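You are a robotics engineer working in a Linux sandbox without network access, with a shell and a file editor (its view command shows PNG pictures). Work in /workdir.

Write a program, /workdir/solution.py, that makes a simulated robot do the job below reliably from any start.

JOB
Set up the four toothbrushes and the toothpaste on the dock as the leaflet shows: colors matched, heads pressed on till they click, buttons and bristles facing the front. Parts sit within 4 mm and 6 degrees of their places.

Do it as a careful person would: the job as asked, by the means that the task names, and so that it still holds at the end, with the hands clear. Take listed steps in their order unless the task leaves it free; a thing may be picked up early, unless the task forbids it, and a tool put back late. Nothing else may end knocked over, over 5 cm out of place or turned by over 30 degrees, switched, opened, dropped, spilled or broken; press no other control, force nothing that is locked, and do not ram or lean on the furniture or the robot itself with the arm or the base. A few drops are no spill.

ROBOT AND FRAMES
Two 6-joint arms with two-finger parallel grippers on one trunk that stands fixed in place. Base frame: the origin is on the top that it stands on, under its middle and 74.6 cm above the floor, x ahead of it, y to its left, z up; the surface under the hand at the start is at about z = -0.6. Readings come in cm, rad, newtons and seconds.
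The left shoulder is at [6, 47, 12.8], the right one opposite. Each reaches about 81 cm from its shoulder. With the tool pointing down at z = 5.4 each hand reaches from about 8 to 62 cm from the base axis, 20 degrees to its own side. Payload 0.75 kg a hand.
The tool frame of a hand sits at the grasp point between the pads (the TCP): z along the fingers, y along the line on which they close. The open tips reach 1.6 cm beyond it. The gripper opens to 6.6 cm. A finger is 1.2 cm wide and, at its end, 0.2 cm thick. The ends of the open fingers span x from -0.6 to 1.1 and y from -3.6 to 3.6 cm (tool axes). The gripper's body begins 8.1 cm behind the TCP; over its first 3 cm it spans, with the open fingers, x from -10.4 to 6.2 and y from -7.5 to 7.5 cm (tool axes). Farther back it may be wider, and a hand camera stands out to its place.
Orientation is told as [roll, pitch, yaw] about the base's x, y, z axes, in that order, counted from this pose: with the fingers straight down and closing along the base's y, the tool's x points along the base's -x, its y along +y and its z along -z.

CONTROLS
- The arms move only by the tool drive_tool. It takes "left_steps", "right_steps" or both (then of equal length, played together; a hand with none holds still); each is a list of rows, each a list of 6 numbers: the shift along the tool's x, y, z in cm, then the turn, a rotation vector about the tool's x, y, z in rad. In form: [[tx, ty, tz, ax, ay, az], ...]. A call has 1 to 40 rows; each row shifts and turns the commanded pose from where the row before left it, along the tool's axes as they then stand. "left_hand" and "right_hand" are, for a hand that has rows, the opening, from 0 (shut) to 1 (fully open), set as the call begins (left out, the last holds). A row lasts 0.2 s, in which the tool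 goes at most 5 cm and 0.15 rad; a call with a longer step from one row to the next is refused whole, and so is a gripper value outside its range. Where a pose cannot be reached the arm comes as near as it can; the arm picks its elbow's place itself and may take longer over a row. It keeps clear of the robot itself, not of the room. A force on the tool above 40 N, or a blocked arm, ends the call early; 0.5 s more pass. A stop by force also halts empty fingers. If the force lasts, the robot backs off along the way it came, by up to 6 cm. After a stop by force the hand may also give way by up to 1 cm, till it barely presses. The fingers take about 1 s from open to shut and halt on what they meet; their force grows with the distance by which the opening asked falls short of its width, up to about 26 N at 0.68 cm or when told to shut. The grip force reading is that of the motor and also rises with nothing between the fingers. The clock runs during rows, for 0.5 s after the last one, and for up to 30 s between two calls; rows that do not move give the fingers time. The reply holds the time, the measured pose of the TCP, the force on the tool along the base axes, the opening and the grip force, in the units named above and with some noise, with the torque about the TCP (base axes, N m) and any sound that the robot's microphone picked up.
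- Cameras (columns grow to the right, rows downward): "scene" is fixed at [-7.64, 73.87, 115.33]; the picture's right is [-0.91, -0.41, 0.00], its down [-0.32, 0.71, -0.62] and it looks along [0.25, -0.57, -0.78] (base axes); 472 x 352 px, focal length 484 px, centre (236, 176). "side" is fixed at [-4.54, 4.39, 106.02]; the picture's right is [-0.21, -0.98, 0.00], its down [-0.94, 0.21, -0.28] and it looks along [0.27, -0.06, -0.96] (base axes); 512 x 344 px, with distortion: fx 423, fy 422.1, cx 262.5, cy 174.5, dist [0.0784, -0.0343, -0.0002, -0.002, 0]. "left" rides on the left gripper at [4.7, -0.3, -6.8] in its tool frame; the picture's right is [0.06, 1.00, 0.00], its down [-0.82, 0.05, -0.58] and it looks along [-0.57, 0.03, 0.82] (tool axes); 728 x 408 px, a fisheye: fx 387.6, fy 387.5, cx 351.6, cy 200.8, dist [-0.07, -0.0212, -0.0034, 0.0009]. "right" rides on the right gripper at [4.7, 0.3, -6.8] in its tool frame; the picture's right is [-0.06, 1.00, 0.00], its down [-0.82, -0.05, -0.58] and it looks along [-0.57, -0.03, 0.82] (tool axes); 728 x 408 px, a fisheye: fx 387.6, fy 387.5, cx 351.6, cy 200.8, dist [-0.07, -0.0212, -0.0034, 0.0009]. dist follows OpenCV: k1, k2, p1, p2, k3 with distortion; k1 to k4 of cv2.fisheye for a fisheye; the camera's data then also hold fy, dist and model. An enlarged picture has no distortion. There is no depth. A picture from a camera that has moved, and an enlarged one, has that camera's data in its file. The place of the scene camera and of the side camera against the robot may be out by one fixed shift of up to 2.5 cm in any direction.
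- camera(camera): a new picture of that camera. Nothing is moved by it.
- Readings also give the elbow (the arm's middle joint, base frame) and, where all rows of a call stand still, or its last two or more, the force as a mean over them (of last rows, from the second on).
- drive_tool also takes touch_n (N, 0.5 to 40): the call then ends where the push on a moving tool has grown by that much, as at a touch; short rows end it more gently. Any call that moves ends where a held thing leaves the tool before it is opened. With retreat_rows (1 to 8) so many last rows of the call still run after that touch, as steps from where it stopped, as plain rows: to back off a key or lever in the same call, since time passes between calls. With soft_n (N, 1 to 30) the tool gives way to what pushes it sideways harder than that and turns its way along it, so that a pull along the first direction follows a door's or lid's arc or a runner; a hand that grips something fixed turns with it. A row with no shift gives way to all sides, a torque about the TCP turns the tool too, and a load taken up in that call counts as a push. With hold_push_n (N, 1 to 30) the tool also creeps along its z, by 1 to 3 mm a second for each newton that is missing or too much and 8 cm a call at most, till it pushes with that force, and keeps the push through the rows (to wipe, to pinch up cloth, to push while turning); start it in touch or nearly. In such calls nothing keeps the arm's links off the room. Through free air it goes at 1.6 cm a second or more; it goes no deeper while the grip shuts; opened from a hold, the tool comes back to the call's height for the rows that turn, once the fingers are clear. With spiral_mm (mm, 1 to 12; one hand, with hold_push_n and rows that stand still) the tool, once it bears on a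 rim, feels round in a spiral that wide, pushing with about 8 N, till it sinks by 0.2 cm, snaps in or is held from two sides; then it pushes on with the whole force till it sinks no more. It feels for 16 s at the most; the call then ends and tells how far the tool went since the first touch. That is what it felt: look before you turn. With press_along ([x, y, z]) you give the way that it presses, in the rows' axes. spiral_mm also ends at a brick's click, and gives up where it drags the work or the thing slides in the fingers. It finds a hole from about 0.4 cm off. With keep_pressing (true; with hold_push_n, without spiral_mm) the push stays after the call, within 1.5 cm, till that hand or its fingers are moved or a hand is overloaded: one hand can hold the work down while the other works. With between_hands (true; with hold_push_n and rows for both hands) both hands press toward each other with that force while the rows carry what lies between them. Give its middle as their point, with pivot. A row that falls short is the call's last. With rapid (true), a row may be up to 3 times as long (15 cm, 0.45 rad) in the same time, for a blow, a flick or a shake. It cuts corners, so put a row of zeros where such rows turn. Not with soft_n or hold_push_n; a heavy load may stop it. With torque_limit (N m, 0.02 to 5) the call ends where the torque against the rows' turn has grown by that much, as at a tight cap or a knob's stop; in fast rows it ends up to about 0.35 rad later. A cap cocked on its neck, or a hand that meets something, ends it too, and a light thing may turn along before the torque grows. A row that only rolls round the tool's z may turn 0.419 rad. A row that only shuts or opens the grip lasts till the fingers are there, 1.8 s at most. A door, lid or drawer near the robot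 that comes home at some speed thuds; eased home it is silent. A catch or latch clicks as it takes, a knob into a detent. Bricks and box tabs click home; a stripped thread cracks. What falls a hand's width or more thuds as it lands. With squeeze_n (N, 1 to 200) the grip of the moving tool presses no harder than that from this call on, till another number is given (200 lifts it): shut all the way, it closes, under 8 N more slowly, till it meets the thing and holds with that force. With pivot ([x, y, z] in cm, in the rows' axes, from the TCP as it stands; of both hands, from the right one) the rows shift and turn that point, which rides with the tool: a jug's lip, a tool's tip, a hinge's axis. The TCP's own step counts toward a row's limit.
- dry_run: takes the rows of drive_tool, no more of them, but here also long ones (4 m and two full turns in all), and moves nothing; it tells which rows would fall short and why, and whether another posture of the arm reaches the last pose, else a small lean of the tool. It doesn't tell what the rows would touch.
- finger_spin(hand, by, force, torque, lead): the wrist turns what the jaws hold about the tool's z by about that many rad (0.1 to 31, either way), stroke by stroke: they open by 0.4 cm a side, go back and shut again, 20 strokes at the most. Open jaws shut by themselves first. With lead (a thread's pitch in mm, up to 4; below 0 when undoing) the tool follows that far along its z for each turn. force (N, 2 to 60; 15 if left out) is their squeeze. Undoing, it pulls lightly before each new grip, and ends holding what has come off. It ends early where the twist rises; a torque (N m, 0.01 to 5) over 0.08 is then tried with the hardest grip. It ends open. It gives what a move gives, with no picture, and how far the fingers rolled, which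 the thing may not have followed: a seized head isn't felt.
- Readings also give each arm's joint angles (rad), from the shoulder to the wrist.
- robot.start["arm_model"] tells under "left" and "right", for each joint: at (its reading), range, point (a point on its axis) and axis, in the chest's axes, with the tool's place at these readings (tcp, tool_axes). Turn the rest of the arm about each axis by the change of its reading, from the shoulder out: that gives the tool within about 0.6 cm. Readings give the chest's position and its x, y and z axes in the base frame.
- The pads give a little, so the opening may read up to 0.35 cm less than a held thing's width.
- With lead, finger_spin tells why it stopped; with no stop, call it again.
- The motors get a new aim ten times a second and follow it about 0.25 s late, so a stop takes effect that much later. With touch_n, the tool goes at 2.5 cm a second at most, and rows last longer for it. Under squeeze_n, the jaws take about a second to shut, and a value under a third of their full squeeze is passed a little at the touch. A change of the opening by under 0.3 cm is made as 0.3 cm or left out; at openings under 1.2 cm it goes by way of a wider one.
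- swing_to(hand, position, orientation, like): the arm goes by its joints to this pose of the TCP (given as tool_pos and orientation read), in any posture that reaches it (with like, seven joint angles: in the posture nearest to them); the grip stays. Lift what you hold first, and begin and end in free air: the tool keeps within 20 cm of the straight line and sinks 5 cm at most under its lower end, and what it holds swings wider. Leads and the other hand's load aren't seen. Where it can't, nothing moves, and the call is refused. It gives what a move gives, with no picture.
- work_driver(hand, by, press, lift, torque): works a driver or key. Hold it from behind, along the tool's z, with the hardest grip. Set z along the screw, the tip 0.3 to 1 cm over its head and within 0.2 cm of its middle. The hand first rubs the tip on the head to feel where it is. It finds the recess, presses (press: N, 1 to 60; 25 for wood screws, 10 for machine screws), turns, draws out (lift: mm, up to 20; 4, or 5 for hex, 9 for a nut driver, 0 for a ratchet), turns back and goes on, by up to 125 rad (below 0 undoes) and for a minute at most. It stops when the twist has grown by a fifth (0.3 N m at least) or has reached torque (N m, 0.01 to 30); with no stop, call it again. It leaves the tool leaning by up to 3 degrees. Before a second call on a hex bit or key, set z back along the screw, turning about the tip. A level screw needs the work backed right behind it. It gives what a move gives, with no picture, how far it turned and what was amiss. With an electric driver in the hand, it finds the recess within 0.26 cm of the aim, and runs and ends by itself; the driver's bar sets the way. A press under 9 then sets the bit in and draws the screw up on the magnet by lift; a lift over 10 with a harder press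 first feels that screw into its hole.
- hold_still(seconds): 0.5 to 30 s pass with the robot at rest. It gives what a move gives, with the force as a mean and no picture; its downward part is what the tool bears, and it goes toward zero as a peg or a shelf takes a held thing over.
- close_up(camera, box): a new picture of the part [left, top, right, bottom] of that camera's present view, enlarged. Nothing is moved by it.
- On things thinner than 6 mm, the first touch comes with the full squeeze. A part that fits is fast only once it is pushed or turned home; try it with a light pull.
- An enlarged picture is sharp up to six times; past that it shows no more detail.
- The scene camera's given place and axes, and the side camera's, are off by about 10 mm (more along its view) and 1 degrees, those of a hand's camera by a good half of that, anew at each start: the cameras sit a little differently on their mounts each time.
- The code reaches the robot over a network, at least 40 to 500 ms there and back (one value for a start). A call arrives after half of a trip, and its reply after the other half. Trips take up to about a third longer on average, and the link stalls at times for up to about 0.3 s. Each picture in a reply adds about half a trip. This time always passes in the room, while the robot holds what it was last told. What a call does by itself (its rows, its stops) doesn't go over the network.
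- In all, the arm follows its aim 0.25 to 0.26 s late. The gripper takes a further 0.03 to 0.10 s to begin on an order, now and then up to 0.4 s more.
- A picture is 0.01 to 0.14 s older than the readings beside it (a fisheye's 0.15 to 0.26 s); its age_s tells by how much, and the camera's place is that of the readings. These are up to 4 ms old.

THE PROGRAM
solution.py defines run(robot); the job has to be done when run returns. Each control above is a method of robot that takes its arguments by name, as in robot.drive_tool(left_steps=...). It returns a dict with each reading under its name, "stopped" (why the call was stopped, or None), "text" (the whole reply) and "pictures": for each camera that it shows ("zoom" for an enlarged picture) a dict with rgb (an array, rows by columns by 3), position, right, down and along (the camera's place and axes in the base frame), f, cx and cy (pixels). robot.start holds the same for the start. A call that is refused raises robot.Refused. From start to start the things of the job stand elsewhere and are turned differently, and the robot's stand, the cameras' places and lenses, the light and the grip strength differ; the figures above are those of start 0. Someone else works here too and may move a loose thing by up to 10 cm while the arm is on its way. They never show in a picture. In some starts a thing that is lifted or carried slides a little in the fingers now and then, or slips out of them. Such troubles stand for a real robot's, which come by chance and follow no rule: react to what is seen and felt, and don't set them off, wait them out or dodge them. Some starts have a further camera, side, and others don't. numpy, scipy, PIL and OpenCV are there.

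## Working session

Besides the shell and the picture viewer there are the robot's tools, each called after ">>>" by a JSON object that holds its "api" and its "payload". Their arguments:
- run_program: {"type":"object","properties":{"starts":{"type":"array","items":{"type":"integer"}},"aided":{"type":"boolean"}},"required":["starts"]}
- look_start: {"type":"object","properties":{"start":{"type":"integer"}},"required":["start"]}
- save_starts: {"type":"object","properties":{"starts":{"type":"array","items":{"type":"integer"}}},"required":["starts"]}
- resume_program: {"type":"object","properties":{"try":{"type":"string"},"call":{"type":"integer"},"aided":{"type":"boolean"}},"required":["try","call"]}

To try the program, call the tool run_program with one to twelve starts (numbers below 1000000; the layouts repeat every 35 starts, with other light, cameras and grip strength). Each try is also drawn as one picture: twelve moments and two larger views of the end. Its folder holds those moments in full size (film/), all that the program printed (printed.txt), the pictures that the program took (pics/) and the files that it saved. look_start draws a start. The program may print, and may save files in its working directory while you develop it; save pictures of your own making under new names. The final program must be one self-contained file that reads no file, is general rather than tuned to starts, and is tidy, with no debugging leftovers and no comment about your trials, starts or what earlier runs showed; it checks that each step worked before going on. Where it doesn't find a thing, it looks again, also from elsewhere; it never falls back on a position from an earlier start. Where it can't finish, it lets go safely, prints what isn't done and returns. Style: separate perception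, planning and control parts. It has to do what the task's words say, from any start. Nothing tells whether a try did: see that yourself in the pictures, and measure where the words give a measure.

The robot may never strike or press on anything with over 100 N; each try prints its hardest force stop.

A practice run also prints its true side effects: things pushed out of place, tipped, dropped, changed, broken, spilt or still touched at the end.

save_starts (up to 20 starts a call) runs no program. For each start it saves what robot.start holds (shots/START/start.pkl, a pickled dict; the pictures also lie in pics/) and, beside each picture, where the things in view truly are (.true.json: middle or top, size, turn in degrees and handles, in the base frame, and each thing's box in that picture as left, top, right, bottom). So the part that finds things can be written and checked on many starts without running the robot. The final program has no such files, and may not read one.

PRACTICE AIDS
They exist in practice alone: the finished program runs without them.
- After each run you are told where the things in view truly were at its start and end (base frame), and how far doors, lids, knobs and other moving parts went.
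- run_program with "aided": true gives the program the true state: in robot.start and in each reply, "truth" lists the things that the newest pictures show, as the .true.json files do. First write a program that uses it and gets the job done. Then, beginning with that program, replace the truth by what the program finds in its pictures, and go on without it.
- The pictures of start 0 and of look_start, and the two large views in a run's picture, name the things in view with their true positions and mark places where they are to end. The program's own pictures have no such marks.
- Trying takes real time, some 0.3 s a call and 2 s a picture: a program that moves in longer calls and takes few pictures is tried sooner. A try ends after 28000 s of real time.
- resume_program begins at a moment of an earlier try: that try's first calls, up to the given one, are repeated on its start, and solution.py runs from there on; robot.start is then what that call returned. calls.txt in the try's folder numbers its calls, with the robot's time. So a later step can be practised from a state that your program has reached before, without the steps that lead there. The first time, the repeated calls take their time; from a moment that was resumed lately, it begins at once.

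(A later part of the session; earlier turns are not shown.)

View /workdir/view/a.png

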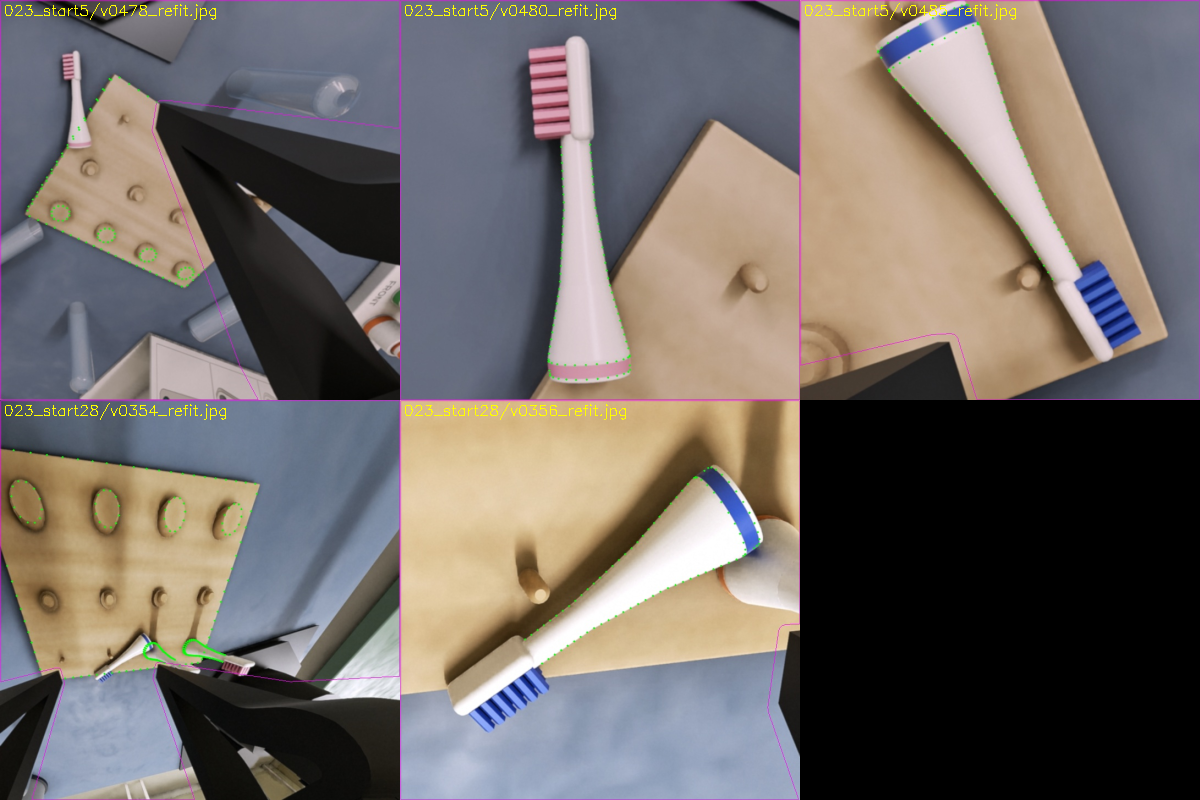

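```bash
cd /workdir && wc -l src/*.py && cat src/70*.py
```

```text
  123 src/00_geometry.py
   71 src/05_arm.py
  133 src/10_shapes.py
  180 src/15_models.py
  104 src/20_view.py
   89 src/30_fit.py
   79 src/35_search.py
   83 src/37_detect.py
   43 src/38_spin.py
   72 src/39_calibration.py
  112 src/50_paths.py
  121 src/55_grasps.py
  162 src/70_control.py
  261 src/80_job.py
  187 src/90_job.py
 1820 total
# ======================================================================================
# Control
# ======================================================================================

class Arm:
    """One arm with its gripper and camera.  `aim` is the commanded posture, `q` the one that is read."""

    # The soft joints stop short of their aim: by SAG for each N m of weight, and by friction against their way.
    SAG = np.array([0, 2.7, 2.3, 10, 10, 0]) * 1e-3
    LOAD_FRICTION = np.array([0, 1.1, 0.8, 0, 0, 0]) * 1e-3
    FRICTION = np.array([2, 5.2, 3, 2.5, 2.5, 2.4]) * 1e-3

    def __init__(self, robot, side):
        self.robot, self.side = robot, side
        self.lens = robot.start['pictures'][side]
        shoulder = np.add(robot.start['arm_model'][side]['point'][1], robot.start['chest position'])
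        self.nominal = Kinematics(shoulder + BASE_HEIGHT[:3, 3], inverse(self.read_tool(robot.start)) @ read_camera(self.lens))
        self.true = self.nominal
        self.note(robot.start)
        self.aim, self.way, self.trim = None, np.zeros(6), np.zeros(6)
        self.white = np.ones(3)
        self.load = self.in_hand = None

    def read_tool(self, reply):
        pose = shift(reply[f'{self.side}_tool_pos'])
        pose[:3, :3] = Rotation.from_euler('xyz', reply[f'{self.side}_orientation']).as_matrix()
        return BASE_HEIGHT @ pose @ DOWN

    def note(self, reply):
        self.reply = reply
        self.q = self.nominal.angles(self.read_tool(reply))
        self.width = reply[f'{self.side}_width']

    @property
    def tool(self):
        return self.true.tool(self.q)

    def lead(self, q, way):
        """How far the aim has to lie ahead of the joint angles q, for joints that go the given ways."""
        elbow, wrist, tool = self.nominal.links(q[..., None, :] + np.vstack([np.eye(6), np.zeros(6)]) * 1e-4)
        energy = 0.088 * (elbow[..., 2, 3] - tool[..., 2, 0]) + 0.083 * wrist[..., 2, 3] + 0.034 * tool[..., 2, 3]
        torque = (energy[..., :6] - energy[..., 6:]) / 1e-4
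        return self.SAG * torque + way * (self.LOAD_FRICTION * np.abs(torque) + self.FRICTION)

    def take_aim(self):
        """Command the present posture outright: the aim is not known at the start or after a stop."""
        self.aim = self.q + self.lead(self.q, 0)
        pose = inverse(BASE_HEIGHT) @ self.nominal.tool(self.aim) @ DOWN
        self.note(self.robot.swing_to(
            hand=self.side, position=pose[:3, 3].tolist(), like=np.insert(self.aim * MIRROR[self.side], 2, 0).tolist(),
            orientation=Rotation.from_matrix(pose[:3, :3]).as_euler('xyz').tolist()))

    def send(self, aims, **options):
        """Play the aims, one in each row."""
        for first in range(0, len(aims), 40):
            poses = self.nominal.tool(np.vstack([self.aim, aims[first:first + 40]]))
            rows = to_twist(inverse(poses[:-1]) @ poses[1:]).round(6)
            self.note(self.robot.drive_tool(**{f'{self.side}_steps': rows.tolist()}, **options))
            self.aim = aims[first:first + 40][-1]
            reason = self.reply['stopped'] or 'out of reach' * ('out of reach' in self.reply['text'])
            if reason:
                self.take_aim()
                raise Setback(f'the {self.side} arm was stopped: {reason}')

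    def follow(self, path, pace=1.0):
        """Go through the joint angles of a path, easing in and out."""
        path = np.vstack([np.linspace(a, b, 12, endpoint=False) for a, b in zip(path, path[1:])] + [path[-1]])
        poses = self.nominal.tool(path)
        steps = to_twist(inverse(poses[:-1]) @ poses[1:])
        effort = np.max([norm(steps[:, :3]) / 3.6, norm(steps[:, 3:]) / 0.115, np.abs(np.diff(path, axis=0)).max(1) / 0.2], 0)
        progress = np.r_[0, np.cumsum(effort + 1e-9)] / pace
        count = int(progress[-1] + 3)
        speeds = np.minimum(np.minimum(np.arange(1, count + 1) / 2, (count - 0.5 - np.arange(count)) / 3), 1)
        marks = np.cumsum(speeds) / speeds.sum()
        q = np.array([np.interp(marks * progress[-1], progress, joint) for joint in path.T]).T
        ways, turning_point = [], self.q
        for row in q:
            moved = np.abs(row - turning_point) > 0.001
            self.way = np.where(moved, np.sign(row - turning_point), self.way)
            turning_point = np.where(moved, row, turning_point)
            ways.append(self.way)
        self.send(self.shorten(q + self.lead(q, np.array(ways)) + self.trim))
        self.trim = np.clip(self.trim + 0.6 * np.clip(path[-1] - self.q, -0.008, 0.008), -0.025, 0.025)

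    def shorten(self, aims):
        """Split the steps between aims that are too long for a row."""
        aims = np.vstack([self.aim, aims])
        poses = self.nominal.tool(aims)
        steps = to_twist(inverse(poses[:-1]) @ poses[1:])
        counts = 1 + np.maximum(norm(steps[:, :3]) / 4.8, norm(steps[:, 3:]) / 0.145).astype(int)
        return np.vstack([np.linspace(a, b, count + 1)[1:] for a, b, count in zip(aims, aims[1:], counts)])

    def line(self, *tools):
        """Joint angles along straight lines from the present pose through the given ones."""
        poses = np.vstack([between(a, b, np.linspace(0.2, 1, 5)) for a, b in zip((self.tool,) + tools, tools)])
        path = np.vstack([self.q, self.true.angles(poses)])
        if not np.abs(np.diff(path, axis=0)).max() < 0.7:
            raise Setback(f'the {self.side} arm cannot go straight there')
        return path

    def slide(self, *tools, pace=0.5):
        self.follow(self.line(*tools), pace)

    def settle(self, tool, point=PINCH, pace=0.3, within=0.1):
        """Go straight to a tool pose, and again till a point that rides with the tool is where it should be."""
        for _ in range(3):
            self.slide(tool, pace=pace)
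            if norm(apply(tool - self.tool, point[None])[0]) < within:
                break

    def bear_down(self, tool, force):
        """Aim so that the hand, held in this pose, presses straight down with the force (N)."""
        q = self.true.angles(tool)
        heights = self.true.tool(q + np.vstack([np.eye(6), np.zeros(6)]) * 1e-4)[:, 2, 3]
        torque = force * (heights[6] - heights[:6]) * 100
        self.way = np.sign(self.true.angles(up(-0.1) @ tool) - q) * (force > 0)
        self.send(np.linspace(self.aim, q + self.lead(q, self.way) + self.trim + self.SAG * torque, 4)[1:])

    def grip(self, opening, **options):
        self.send(self.aim[None], **{f'{self.side}_hand': float(np.clip(opening / FULL_OPENING, 0, 1))}, **options)

    def balls(self):
        """Balls that cover the hand as it is, with its load."""
        balls = hand_balls(self.width)
        if self.load:
            heights = np.arange(0.35, self.load.shape.height, 1.0)
            balls = np.vstack([balls, np.c_[apply(self.in_hand, on_axis(heights)), self.load.shape.radius(heights)]])
        return balls

    def sees(self, q, points):
        """Which points the camera has in its picture, past the fingers and the load, from each of the postures."""
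        window = View({'rgb': np.zeros((114, 142, 3)), 'f': 100, 'cx': 71, 'cy': 57}, self.true.mount, self.white)
        for corners in finger_hulls(self.width) + ([apply(self.in_hand, self.load.shape.corners)] if self.load else []):
            window.paint(window.free, corners, 0)
        return window.shows(apply(inverse(self.true.tool(q)), points))

    def look(self, points=None, breadth=0.54):
        """A view through the hand's camera: enlarged round the points, or else a share of its whole breadth."""
        height, width = self.lens['rgb'].shape[:2]
        pixels = np.c_[self.lens['cx'] + np.array([-0.5, 0.5]) * breadth * width, [0, height]]
        if points is not None:
            local = apply(inverse(self.true.camera(self.q)), points)
            angle = np.minimum(np.arctan2(norm(local[:, :2]), local[:, 2]), 1.2)
            bent = angle * np.polyval([*self.lens['dist'][::-1], 1], angle ** 2)
            pixels = unit(local[:, :2]) * bent[:, None] * self.lens['f'] + [self.lens['cx'], self.lens['cy']]
        low = np.clip(pixels.min(0) - 8, 0, [width - 80, height - 80])
        high = np.clip(pixels.max(0) + 8, low + 80, [width, height])
        picture = self.robot.close_up(camera=self.side, box=[int(edge) for edge in (*low, *high)])['pictures']['zoom']
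        self.q = self.nominal.angles(read_camera(picture) @ inverse(self.nominal.mount))
        view = View(picture, self.true.camera(self.q), self.white)
        for corners in finger_hulls(self.width):
            view.paint(view.free, apply(self.tool, corners), 0, 0.008 * view.f)
        return view


BASE_HEIGHT = up(0.6)


def read_camera(picture):
    pose = shift(picture['position'])
    pose[:3, :3] = Rotation.from_matrix(np.array([picture['right'], picture['down'], picture['along']]).T).as_matrix()
    return BASE_HEIGHT @ pose
```

```bash
cd /workdir && cat src/90*.py
```

```text
# ======================================================================================
# The job
# ======================================================================================

class Job(Cell):
    """Takes, places, turns and presses the parts."""

    SQUARE = 2.5 * DEG

    def spaces_for(self, part):
        handling = HANDLING[part.shape]
        return {side: self.space(arm, hand_balls(handling.opening, handling.width), [part])
                for side, arm in self.arms.items()}

    def routes(self, part):
        """The direct route to a part's goal, then the one that may stop over on the table."""
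        for count in (0, 4):
            yield Route(part.shape, self.spaces_for(part), np.array([part.goal] + free_spots(self.scene, count)))

    def take(self, arm, part, tool):
        """Close the fingers on a part, after a last look from close by."""
        handling, planned, middle = HANDLING[part.shape], part.pose, part.middle
        if abs(arm.width - handling.opening) > 0.3:
            arm.grip(handling.opening)
        self.travel(arm, arm.true.angles(tool @ shift(BACK_OFF)))
        if not self.refit(arm.look(around(part.corners, 0.5)), part, 0.25) or norm(part.middle - middle) > 0.8:
            raise Setback(f'the {part.name} has moved')
        tool = part.pose @ inverse(planned) @ tool
        arm.settle(tool, pace=0.4, within=0.12)
        LOG('  at', to_twist(inverse(tool) @ arm.tool))
        arm.grip(0, squeeze_n=handling.squeeze)
        LOG('  shut', arm.width, arm.reply[arm.side + '_grasp_force'])
        if abs(arm.width - handling.width) > 0.6:
            arm.grip(handling.opening)
            arm.slide(arm.tool @ shift(BACK_OFF))
            raise Setback(f'the fingers missed the {part.name}')
        arm.load, arm.in_hand = part, centred(inverse(arm.tool) @ part.pose)
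        part.held, part.pose = True, None

    def check_hold(self, arm):
        """See how the load sits in the fingers."""
        part = arm.load
        view = arm.look(around(apply(arm.tool @ arm.in_hand, part.shape.corners), 0.5))
        fit = fit_in_hand(view, part.shape, arm.tool, arm.in_hand)
        LOG('  hold', fit.score, fit.shown, arm.width, to_twist(inverse(arm.tool @ shift(PINCH)) @ fit.pose @ inverse(arm.in_hand) @ shift(PINCH)), DEV.compare(part, fit.pose))
        SHOW('hold', view, (part.shape, fit.pose))
        if not fit.good(0.1):
            raise Setback(f'the {part.name} does not sit well in the fingers')
        arm.in_hand = inverse(arm.tool) @ fit.pose

    def release(self, arm, pose):
        """Let go of the load, which should come to rest in the given pose; back off and see whether it did."""
        part = arm.load
        arm.load, part.held, part.pose = None, False, pose
        arm.grip(HANDLING[part.shape].opening)
        arm.slide(arm.tool @ shift(BACK_OFF))
        view = arm.look(around(part.corners, 2))
        if part.support.shape is HANDLE and part.sits(2):
            self.refit(view, part.support, 0.15)
        if not self.refit(view, part, 0.2) and part.pose is not None:
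            self.examine(part)

    def pick(self, part):
        self.examine(part)
        if part.shape in FRONTS and not part.front_known:
            self.find_front(part)
        if part.shape is COVER and tilt_of(part.pose) > 1:
            self.find_open_end(part)
        if self.scene.missing():
            raise Setback(f'something near the {part.name} has moved')
        plan = None
        for route in self.routes(part):
            with suppress(Setback):
                plan = route.pick(part.pose, self.scene.ground(part.middle[None])[0, 2])
                if plan[0] < 6.5:
                    break
        if plan is None:
            raise Setback(f'the {part.name} cannot be taken where it is')
        arm, tool = self.arms[plan[1]], plan[2]
        LOG('PICK', part.name, *plan[:2], len(route.poses), 'pitch', np.arcsin(-tool[2, 2]) / DEG, tool[:3, 3], arm.true.angles(tool))
        self.take(arm, part, tool)
        arm.slide(up(3.5) @ arm.tool, pace=0.3)
        self.check_hold(arm)
        return arm, route

    def put(self, arm, route):
        """Bring the load to its seat, or else to the best spot on the table."""
        part, handling = arm.load, HANDLING[arm.load.shape]
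        at_goal, target = route.place(arm.side, arm.in_hand)
        rise, lift = (handling.rise, handling.lift) if at_goal else (0.5, -0.1)
        LOG('PUT', part.name, at_goal, yaw_of(inverse(part.goal) @ target) / DEG, arm.true.angles(target @ inverse(arm.in_hand)))

        def tool_at(height):
            aside = -part.goal[:3, 1] * handling.aside * (height > 3)
            return shift(aside) @ target @ up(height) @ inverse(arm.in_hand)

        if at_goal:
            support, before = part.support, part.support.pose
            mouth = around(apply(part.goal, on_axis([1, 2.8])), 2 if support.shape is DOCK else 0.6)
            self.sight(support, mouth, [arm], arm.true.angles(tool_at(rise + 1.3)), cone=90 * DEG)
            if not self.refit(arm.look(around(mouth, 8 if support.shape is DOCK else 4)), support, 0.2):
                self.examine(support)
            target = support.pose @ inverse(before) @ target
        self.travel(arm, arm.true.angles(tool_at(rise + 1.3)))
        self.check_hold(arm)
        arm.settle(tool_at(rise + 0.35), arm.in_hand[:3, 3], 0.15)
        LOG('  over', to_twist(inverse(target) @ arm.tool @ arm.in_hand))
        for height in [rise - 1] * (rise > lift + 2) + [lift + 0.15]:
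            arm.slide(tool_at(height), pace=0.15)
            self.check_hold(arm)
            off = inverse(target @ up(height)) @ arm.tool @ arm.in_hand
            LOG('  down', height, to_twist(off), arm.reply[arm.side + '_force'])
            if norm(off[:2, 3]) > 0.5 or off[2, 3] > 0.45 or tilt_of(off) > 7 * DEG:
                arm.slide(up(rise + 1.3 - height - off[2, 3]) @ arm.tool, pace=0.3)
                raise Setback(f'the {part.name} did not go home')
        self.release(arm, target @ up(max(lift, 0)))

    def twist(self, part):
        """Turn a part on its seat toward the front; a head that gets there is pressed on."""
        angle = -yaw_of(part.offset) if part.front_known or abs(yaw_of(part.offset)) > 0.5 else 1.0
        side, tool, stroke = plan_twist(self.spaces_for(part), HANDLING[part.shape], part.pose, angle)
        arm = self.arms[side]
        LOG('TWIST', part.name, side, angle / DEG, stroke / DEG, 'pitch', np.arcsin(-tool[2, 2]) / DEG, arm.true.angles(tool))
        self.take(arm, part, tool)
        pose = arm.tool @ arm.in_hand
        arc = pose @ turn(2, np.linspace(0, stroke, 2 + int(abs(stroke) / 0.15))[1:]) @ inverse(arm.in_hand)
        arm.slide(*arc, pace=0.6)
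        LOG('  turned', to_twist(inverse(pose @ turn(2, stroke)) @ arm.tool @ arm.in_hand))
        if part.shape is HEAD and abs(angle) < 15 * DEG and stroke == angle:
            part.clicked = self.press(arm, arc[-1])
            pose[2, 3] = part.goal[2, 3] if part.clicked else (arm.tool @ arm.in_hand)[2, 3]
        self.release(arm, pose @ turn(2, yaw_of(inverse(pose) @ arm.tool @ arm.in_hand)))

    def press(self, arm, tool):
        """Press the held head down harder and harder; tell whether it clicked."""
        clicked = False
        for force in (6, 12, 16, 20, 23, 26, 29, 32):
            arm.bear_down(up(arm.tool[2, 3] - tool[2, 3]) @ tool, force)
            clicked = 'snap' in str(arm.reply.get('heard'))
            LOG('  press', force, to_twist(shift(-tool[:3, 3]) @ arm.tool @ inverse(tool) @ shift(tool[:3, 3])), arm.reply[arm.side + '_force'], arm.width, arm.reply.get('heard'))
            if clicked or arm.tool[2, 3] < tool[2, 3] - 2:
                break
        arm.bear_down(arm.tool, 0)
        return clicked

    def advance(self, part):
        """Do the next thing that a part needs."""
        holder = next((arm for arm in self.arms.values() if arm.load), None)
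        if holder and holder.width < 0.3:
            holder.load.lose(holder.tool[:3, 3])
            holder.load = None
        elif self.scene.missing():
            self.search()
        elif holder:
            self.put(holder, list(self.routes(holder.load))[-1])
        elif not part.sits(HANDLING[part.shape].lift):
            self.put(*self.pick(part))
        elif part.shape not in FRONTS or part.clicked:
            part.done = True
        else:
            self.find_front(part)
            if part.pose is None:
                return
            if part.shape is HANDLE and part.front_known and abs(yaw_of(part.offset)) < self.SQUARE:
                part.done = True
            else:
                self.twist(part)

    def do_step(self, parts):
        """Seat the parts of one of the leaflet's steps, the one with the longest way first."""
        queue = [part for part in parts if not part.done]
        middle = np.mean([part.middle for part in parts if part.pose is not None], 0)
        queue.sort(key=lambda part: -norm(part.goal[:3, 3] - middle))
        for _ in range(25 * len(queue)):
            try:
                self.advance(queue[0])
            except Setback as setback:
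                print(f'Trying anew: {setback}')
                LOG('SETBACK', setback)
                queue.append(queue.pop(0))
            if queue[0].done:
                LOG('DONE', queue[0].name, to_twist(queue[0].offset), DEV.save(self, queue[0].name))
                queue.pop(0)
            if not queue:
                return
        if queue:
            raise Setback('too many tries')
```

```bash
cd /workdir && cat src/55*.py
```

```text
BACK_OFF = np.array([2.6, 0, -6.5])


class Handling:
    """How a kind of part is handled.

    A hold is (height on the part, pitch of the fingers toward its foot in degrees, cost).  The fingers come with
    `opening` and meet the part at about `width`.  `rise` is how far the part slides onto its seat, `aside` how far
    toward the front it is started, and `lift` how far over the seat it stays till it is pressed."""

    def __init__(self, holds, opening, width, rise, squeeze=200, aside=0.0, lift=0.0):
        heights, pitches, self.costs = np.array(holds, float).T
        self.grasps = shift(on_axis(heights)) @ turn(1, (90 + pitches) * DEG) @ shift(-PINCH)
        self.opening, self.width, self.squeeze = opening, width, squeeze
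        self.rise, self.aside, self.lift = rise, aside, lift


HANDLING = {
    HANDLE: Handling([(6, 25, 0.8), (6, 40, 0.3), (6.2, 52, 0), (10.7, 65, 0.4), (10.7, 78, 0.4)], 5.2, 2.8, 2.78),
    RING: Handling([(1.05, 30, 0.6), (1.1, 45, 0.2), (1.12, 60, 0), (1.1, 75, 0), (1, 90, 0)], 4.2, 2.5, 2.83),
    HEAD: Handling([(height, pitch, 0.3) for height in (2.6, 3.4, 4.2) for pitch in (15, 30)]
                   + [(3.4, 45, 0.1), (3.4, 60, 0), (3.4, 75, 0)], 2.6, 0.9, 2.13, lift=1.2),
    COVER: Handling([(4.5, 25, 0.3), (5, 40, 0.1), (5.5, 55, 0), (6.5, 70, 0.1)], 4.8, 2.5, 7.6, squeeze=8, aside=0.15),
    PASTE: Handling([(6, 25, 0.8), (6, 40, 0.3), (7, 52, 0), (10.5, 65, 0.3), (11, 78, 0.3)], 5.8, 3.5, 2.78)}


def efforts(space, tools, rise, least=0.5):
    """How awkward it is to reach the tool poses, to back off from them and to rise from them; inf if impossible."""
    poses = np.stack([tools @ shift(BACK_OFF), tools @ shift(BACK_OFF / 2), tools, up(rise) @ tools], -3)
    q = space.kinematics.angles(poses)
    usable = in_range(q).all(-1) & (np.abs(np.diff(q, axis=-2)).max((-1, -2)) < 0.9)
    result = np.full(usable.shape, np.inf)
    if usable.any():
        q = q[usable].reshape(-1, 6)
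        middles, free = space.clearances(q)
        leeway = ((free + 0.1) / np.minimum(0.1 + 0.1 * norm(middles - middles[:, :1]), 1)).min(1)
        slack = np.minimum(q - JOINT_LOW, JOINT_HIGH - q).min(1)
        cost = np.where((leeway > least) & (slack > 0.08 * least), 0.5 / np.maximum(leeway, least) ** 2 + 0.05 / slack, np.inf)
        result[usable] = cost.reshape(-1, 4).max(1)
    return result


class Route:
    """The cheapest ways to bring a part to its goal: directly, or by standing it down to take it anew.

    `stations` are the poses where it may stand, the goal first; at each it may have any of the TURNS."""

    STOPOVER = 3.0

    def __init__(self, shape, spaces, stations):
        self.handling, self.spaces = HANDLING[shape], spaces
        self.poses = stations[:, None] @ TURNS
        tools = self.poses[:, :, None] @ self.handling.grasps
        effort = np.stack([efforts(space, tools, self.handling.rise + 1.5) for space in spaces.values()], -1)
        count = len(TURNS)
        # By station, turn of the part, turn of the grasp on the part, hold and arm.
        effort = effort[:, (np.arange(count)[:, None] + np.arange(count)) % count] + self.handling.costs[:, None] / 2
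        left_to_turn = np.abs(wrap(np.arange(count) * 2 * np.pi / count)) * (shape in FRONTS)
        self.from_station = np.full(self.poses.shape[:2], np.inf)
        self.from_station[0] = 1.5 * (left_to_turn > 0) + 0.8 * left_to_turn
        for _ in range(3):
            self.from_hand = (effort + self.from_station[..., None, None, None]).min((0, 1))
            self.from_station[1:] = self.STOPOVER + (effort[1:] + self.from_hand).min((2, 3, 4))

    def pick(self, pose, ground):
        """The cost, the arm and the tool pose of the best grasp of the part, which rests at the given height."""
        lies = tilt_of(pose) > 1
        roll = wrap(np.arctan2(pose[2, 1], pose[2, 0]) * len(TURNS)) / len(TURNS) * lies
        # The closing fingers line up a part that lies a little askew between them.
        skews = np.array([0, -10, 10, -20, 20] if lies else [0]) * DEG
        tools = pose @ turn(2, roll) @ TURNS[:, None] @ self.handling.grasps
        pinches = shift(apply(tools, PINCH[None])[..., 0, :])
        tools = pinches @ turn(2, skews[:, None, None]) @ inverse(pinches) @ tools
        tips = apply(tools, finger_hulls(0)[0])[..., 2].min(-1)
        tools[..., 2, 3] += np.maximum(ground + 0.1 - tips, 0)
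        level = np.abs(tools[..., 2, 1]) < (0.06 if lies else 0.3)
        cost = np.full(level.shape + (len(self.spaces),), np.inf)
        cost[level] = np.stack([efforts(space, tools[level], 3.5) for space in self.spaces.values()], -1)
        cost += self.from_hand + self.handling.costs[:, None] / 2 + 25 * skews[:, None, None, None] ** 2
        best = cheapest(cost + RANDOM.uniform(0, 0.05, cost.shape))
        return cost[best], list(self.spaces)[best[3]], tools[best[:3]]

    def place(self, side, in_hand):
        """Whether the best place for the part that an arm holds is its goal, and the part's pose there."""
        effort = efforts(self.spaces[side], self.poses @ inverse(in_hand), self.handling.rise + 1.5, 0.3)
        best = cheapest(np.minimum(self.from_station, 99) + effort)
        return best[0] == 0, self.poses[best]


def plan_twist(spaces, handling, pose, angle):
    """The arm and tool pose with which to turn a standing part by an angle, and how much of it this grasp can do."""
    tools = pose @ TURNS[:, None] @ handling.grasps
    effort = np.stack([efforts(space, tools, -handling.lift) for space in spaces.values()], -1) + handling.costs[:, None]
    step = 2 * np.pi / len(TURNS)
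    strokes = np.minimum(np.arange(1, abs(angle) // step + 2) * step, abs(angle))
    worst = np.maximum.accumulate([np.roll(effort, -index * int(np.sign(angle)), 0) for index in range(len(strokes) + 1)])
    rest = abs(angle) - strokes
    best = cheapest(worst[1:] + (1.5 * (rest > 0) + 2 * rest)[:, None, None, None] + RANDOM.uniform(0, 0.05, effort.shape))
    return list(spaces)[best[3]], tools[best[1:3]], np.sign(angle) * strokes[best[0]]


def centred(in_hand):
    """A part's pose in the hand once the closing fingers have brought its axis into their middle plane."""
    in_hand = shift(-PINCH) @ in_hand
    axis = in_hand[:3, 2]
    in_hand = from_twist(np.r_[0, 0, 0, np.cross(axis, unit(axis * [1, 0, 1]))]) @ in_hand
    in_hand[1, 3] = 0
    return shift(PINCH) @ in_hand


def free_spots(scene, count):
    """Poses on the table, in front of the robot and apart from each other, that have the most room round them."""
    places = np.pad(grid((13, -30), (42, 31), 2), ((0, 0), (0, 1)))
    room = np.min([shape.distance(apply(inverse(pose), places + [0, 0, 0.5]), 9) for shape, pose in scene.solids()], 0)
    worth = np.where(room > 3.5, room - 0.15 * np.abs(places[:, 1]), -np.inf)
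    spots = []
    while len(spots) < count and np.isfinite(worth).any():
        place = places[np.argmax(worth)]
        spots.append(shift(place))
        worth[norm(places - place) < 9] = -np.inf
    return spots
```

```bash
cd /workdir && cat src/80*.py
```

```text
# ======================================================================================
# The robot at its table: moving about and looking
# ======================================================================================

ABOVE_ALL = 19.0
UPWARD = np.array([0, 0, 1.0])


def around(points, margin):
    """The points, each moved by the margin in all six directions."""
    return (points[:, None] + margin * np.vstack([np.eye(3), -np.eye(3)])).reshape(-1, 3)


class Cell:
    """Moves the arms safely and keeps the scene up to date."""

    REST = np.array([0, -0.7, 1.7, 0, 1.7, 0])

    def __init__(self, robot):
        self.arms = {side: Arm(robot, side) for side in SIDES}
        self.scene = Scene({side: arm.nominal.base[:3, 3] for side, arm in self.arms.items()})

    def space(self, arm, balls=None, without=()):
        """An arm's room; while a thing is missing, the hand has to stay above all."""
        other = SIDES[1 - SIDES.index(arm.side)]
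        solids = self.scene.solids(without) + [(PARKED_ARM, self.scene.bases[other])]
        if self.scene.leaflet.pose is None:
            solids.append((Shape('unseen').box([52, -70, 0], [99, 70, 30]), np.eye(4)))
        return Space(arm.true, solids, arm.balls() if balls is None else balls, ABOVE_ALL * bool(self.scene.missing()))

    def travel(self, arm, q):
        if not in_range(q):
            raise Setback(f'the {arm.side} arm cannot reach there')
        if np.abs(q - arm.q).max() > 0.01:
            for other in self.arms.values():
                if other is not arm:
                    self.park(other)
            arm.follow(self.space(arm).path(arm.q, q), 0.8 if arm.load else 1)

    def park(self, arm):
        if np.abs(arm.q - self.REST).max() > 0.1:
            arm.follow(self.space(arm).path(arm.q, self.REST))

    def open_wide(self, arm):
        """Take empty fingers out of their camera's way."""
        if not arm.load and arm.width < 6 and self.space(arm, hand_balls(FULL_OPENING)).room(arm.q[None])[0] > 1:
            arm.grip(FULL_OPENING)

    def wake(self):
        """Lift both hands over everything and draw them back."""
        for arm in self.arms.values():
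            arm.take_aim()
            arm.grip(FULL_OPENING)
            inward = (arm.true.base - arm.tool)[:3, 3] * [1, 1, 0]
            rise = max(30 - arm.tool[2, 3], 1)
            arm.slide(shift(unit(inward) * max(norm(inward) - 30, 0) + [0, 0, rise]) @ arm.tool, pace=1)

    def calibrate(self):
        """Sight the dock from many sides with each hand, to learn where the hands and cameras truly are.

        Returns the views that were taken."""
        calibration = Calibration({side: arm.nominal for side, arm in self.arms.items()})
        dock, taken, hint = self.scene.dock, [], np.array([31.0, 4, 0])
        plate = DOCK.probes[:, :2].reshape(-1, 3)
        for side, arm in self.arms.items():
            sightings, whites = calibration.sightings[side], []
            for attempt in range(40):
                if dock.pose is None:
                    targets = hint + RANDOM.normal(0, min(1.5 * attempt, 9), (1, 3)) * [1, 1, 0]
                    q = vantages(self.space(arm), targets, (36, 42), (40, 88))
                    cost = arm.true.camera(q)[:, 2, 2] - 3 * arm.sees(q, around(targets, 12)).mean(1)
                else:
                    q = vantages(self.space(arm), dock.middle[None], (26, 40), (40, 88))
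                    cost = (0.5 * norm(q - arm.q) - 25 * arm.sees(q, apply(dock.pose, plate)).mean(1)
                            - np.linalg.slogdet(calibration.doubt(side, q) + calibration.NOISE)[1])
                try:
                    self.travel(arm, q[cheapest(cost + RANDOM.normal(0, 0.3 * (attempt - len(sightings)), len(q)))])
                except Setback:
                    continue
                view = arm.look(breadth=0.74)
                taken.append((view, arm, arm.q))
                fits = [find_large([view], dock, slack=(1.1, 0.06))] if len(sightings) < 3 else []
                if dock.pose is not None:
                    doubt = calibration.doubt(side, arm.q) + 9 * calibration.NOISE
                    fits.append(fit_shape([view], DOCK, dock.pose, doubt, tries=80))
                fit = max(fits, key=lambda fit: fit.score)
                LOG('cal', side, len(q), fit.score, fit.shown)
                if fit.good(0.5):
                    hint = fit.pose[:3, 3]
                if fit.score > 0.65 and fit.shown > (0.9 if len(sightings) < 3 else 0.6):
                    calibration.add_dock(side, arm.q, view, fit)
                    whites.extend(view.pixels_at(apply(fit.pose, plate)))
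                    if len(sightings) == 9:
                        calibration.add_fingertips(side, [view for view, _, _ in taken[-9:]])
                    dock.pose = calibration.dock_pose() if any(calibration.sightings.values()) else None
                    for each in self.arms.values():
                        each.true = calibration.kinematics(each.side)
                if len(sightings) == 9:
                    arm.white[:] = np.median(whites, 0)
                    break
            else:
                raise Setback('the dock was not found')
        for view, arm, q in taken:
            view.place(arm.true.camera(q))
        LOG('state', calibration.state, 'cost', (calibration.misfits(calibration.state) ** 2).sum() / 2)
        return [view for view, _, _ in taken]

    def search(self, views=()):
        """Look from ever new places, first where the missing things are likeliest, till all are found."""
        scene, views = self.scene, deque(views, 12)
        points = np.pad(grid(*WORK_AREA, 4), ((0, 0), (0, 1)), constant_values=2)
        seen = np.zeros(len(points))
        glimpses = []
        for _ in range(45):
            for thing in (scene.dock, scene.leaflet, scene.tray):
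                if thing.pose is None and views:
                    fit = find_large(views, thing, scene.screens())
                    LOG('large', thing.name, fit.score, fit.shown)
                    thing.pose = fit.pose if fit.score > 0.5 and fit.shown > 0.5 else None
            if not scene.missing():
                return
            worth = 0.2 ** seen * sum(np.exp(-norm(points - [30, 0, 0]) / 30) if thing.last_place is None else
                                      np.exp(-norm((points - thing.last_place)[:, :2]) / 9) for thing in scene.missing())
            with suppress(Setback):
                arm = self.overlook(points, worth)
                views.append(arm.look())
                seen += (arm.sees(arm.q[None], points)[0] * sharpness(points, views[-1].eye)
                         * np.where(hidden(views[-1].eye, points, scene.screens()), 0.5, 1))
                SHOW('search', views[-1], (TRAY, scene.tray.pose), (LEAFLET, scene.leaflet.pose))
                if all(thing in scene.parts for thing in scene.missing()):
                    self.spot(arm, views[-1], glimpses)
        if scene.missing():
            raise Setback('not found: ' + ', '.join(thing.name for thing in scene.missing()))

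    def overlook(self, points, worth):
        """Bring a camera to where it sees the points that are worth most; return its arm."""
        options = []
        for arm in self.arms.values():
            targets = RANDOM.choice(points, 200, p=worth / worth.sum())
            q = vantages(self.space(arm), targets, (28, 42), (45, 75))
            gain = (arm.sees(q, points) * sharpness(points, arm.true.camera(q)[:, None, :3, 3])) @ worth
            options += zip(gain * (1 - 0.1 * norm(q - arm.q)), [arm] * len(q), q)
        _, arm, q = options[cheapest(np.array([-option[0] for option in options]))[0]]
        self.travel(arm, q)
        self.open_wide(arm)
        return arm

    def spot(self, arm, view, glimpses):
        """Look closely wherever a view may show a missing part, and note the parts that are there.

        A part that shows only faintly counts once it agrees with one of the `glimpses` from other places."""
        scene, earlier = self.scene, list(glimpses)
        for shape in (PASTE, HANDLE, RING, HEAD, COVER):
            kind = [part for part in scene.parts if part.shape is shape and not part.held and not part.done]
            for pose, cov in guesses(view, scene, shape):
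                if all(part.pose is not None for part in kind) or overlaps(shape, pose, scene.solids([scene.tray])):
                    continue
                rough = fit_shape([view], shape, pose, cov, scene.screens(), tries=16)
                if rough.score < (0.42 if shape is COVER and tilt_of(pose) < 1 else 0.52) or rough.shown < 0.65:
                    continue
                close = arm.look(around(apply(rough.pose, shape.corners), 0.5))
                fit = fit_shape([close], shape, rough.pose, cov / 2, scene.screens())
                colour = colour_of(close, shape, fit.pose) if fit.good(0.65) else None
                LOG('  guess', shape.name, tilt_of(pose) > 1, rough.score, fit.score, fit.shown, colour, fit.pose[:3, 3])
                SHOW('guess %s %.2f' % (shape.name, fit.score), close, (shape, fit.pose))
                alike = [part for part in kind if part.colour == colour]
                if not alike or overlaps(shape, fit.pose, scene.solids([scene.tray])):
                    continue
                part, middle = min(alike, key=lambda part: part.pose is not None), apply(fit.pose, shape.bounds).mean(0)
                glimpses.append(middle)
                if fit.score > 0.64 or any(norm(middle - glimpse) < 1 for glimpse in earlier):
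                    part.pose, part.front_known = fit.pose, False

    def sight(self, thing, points, arms=None, near=None, side=UPWARD, cone=45 * DEG):
        """Bring a camera to where it sees points of a thing well, if it can from within a cone round one side
        and close to the posture `near`; return its arm."""
        middle, screens, options = points.mean(0), self.scene.screens([thing]), []
        for arm in arms or self.arms.values():
            first = arm.q if near is None else near
            q = np.vstack([first, vantages(self.space(arm), middle[None], (16, 28), (15, 85))])
            eyes = arm.true.camera(q)[:, :3, 3]
            cost = ((0.4 if near is None else 2) * norm(q - first) + 8 * (1 - arm.sees(q, points).mean(1))
                    + 0.15 * np.maximum(norm(eyes - middle) - 22, 0)
                    + 5 * np.maximum(np.arccos(unit(eyes - middle) @ unit(side)) - cone, 0))
            options += [(cost[index] + 8 * hidden(eyes[index], points, screens).mean(), arm, q[index])
                        for index in np.argsort(cost)[:30]]
        _, arm, q = min(options, key=lambda option: option[0])
        self.travel(arm, q)
        return arm

    def refit(self, view, thing, slack=0.3):
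        """Update a thing's pose from a view, if it shows there; it is lost if it plainly does not."""
        screens = self.scene.screens([thing]) + [(arm.load.shape, arm.tool @ arm.in_hand)
                                                 for arm in self.arms.values() if arm.load]
        fit = fit_again(view, thing, screens, slack)
        LOG('  refit', thing.name, fit.score, fit.shown, (fit.pose - thing.pose)[:3, 3], 'tilt %.1f' % (tilt_of(fit.pose) / DEG), DEV.compare(thing, fit.pose))
        SHOW('refit', view, (thing.shape, fit.pose))
        if fit.good(0.25):
            thing.pose = fit.pose
        elif fit.score < 0.3 and fit.shown > 0.7 and not thing.done:
            thing.lose(thing.middle)
        return fit.good(0.25)

    def examine(self, thing):
        """Make sure that a thing, and all that is near it, still is where it was."""
        side, cone = UPWARD, (45 if tilt_of(thing.pose) < 1 else 25) * DEG
        for _ in range(3):
            arm = self.sight(thing, thing.corners, side=side, cone=cone)
            self.open_wide(arm)
            nearby = [other for other in self.scene.parts + [self.scene.tray]
                      if other is not thing and other.pose is not None and not other.done
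                      and other.shape.distance(apply(inverse(other.pose), thing.middle[None]), 20)[0] < 10]
            if nearby:
                view = arm.look(around(np.vstack([other.corners for other in nearby]), 1))
                for other in nearby:
                    self.refit(view, other)
            if self.refit(arm.look(around(thing.corners, 1)), thing, 0.5):
                return
            if thing.pose is None:
                break
            side, cone = np.r_[unit(RANDOM.normal(size=2)), 1], 20 * DEG
        else:
            thing.lose(thing.middle)
        raise Setback(f'the {thing.name} is not where it was')

    def find_open_end(self, cover):
        """Look at a lying cover from both ends, to tell which way round it is."""
        views = []
        for sign in (1, -1):
            arm = self.sight(cover, cover.corners, side=sign * cover.pose[:3, 2] + 0.9 * UPWARD, cone=10 * DEG)
            views.append(arm.look(around(cover.corners, 0.5)))
        fits = [[fit_shape([view], COVER, pose, spread(pose, pose, 0.25, 0.02), self.scene.screens()) for view in views]
                for pose in (cover.pose, cover.pose @ up(COVER.height) @ turn(0, np.pi))]
        LOG('  ends', [[round(fit.score, 2) for fit in pair] for pair in fits], [unit(view.eye - cover.middle) @ cover.pose[:3, 2] for view in views])
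        cover.pose = max(fits, key=lambda pair: pair[0].score + pair[1].score)[1].pose

    def find_front(self, part):
        """Turn a handle's or head's pose to where its button or bristles are, as far as they can be seen."""
        shape, stands = part.shape, tilt_of(part.pose) < 1
        evidence, last_eye = np.zeros(len(TURNS)), np.zeros(3)
        for attempt in range(4 if stands else 1):
            side, cone = UPWARD, 70 * DEG
            if stands and (attempt or part.front_known):
                side, cone = (0.45, 32 * DEG) if shape is HANDLE else (1.8, 42 * DEG)
                side = side * UPWARD - part.pose[:3, 1]
            arm = self.sight(part, around(apply(part.pose, FRONTS[shape][0]), 0.8), side=side, cone=cone)
            view = arm.look(part.corners)
            if norm(view.eye - last_eye) < 1 or not self.refit(view, part, 0.15):
                return
            last_eye = view.eye
            evidence += front_evidence(view, shape, part.colour, part.pose)
            best = np.argmax(evidence + 0.01 * sum(np.roll(evidence, index) for index in range(-8, 9)))
            found = evidence[best] > 0.25
            LOG('  front', attempt, best, evidence[best], evidence[0])
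            if not part.front_known or (found and 1 < best < len(TURNS) - 1):
                part.pose, evidence, part.front_known = part.pose @ TURNS[best], np.roll(evidence, -best), False
            angle = fine_turn(view, shape, part.pose, self.scene.screens([part])) if found else None
            if angle is not None:
                part.pose, part.front_known = part.pose @ turn(2, angle), True
                LOG('  fine', angle / DEG, DEV.compare(part, part.pose))
                return
```

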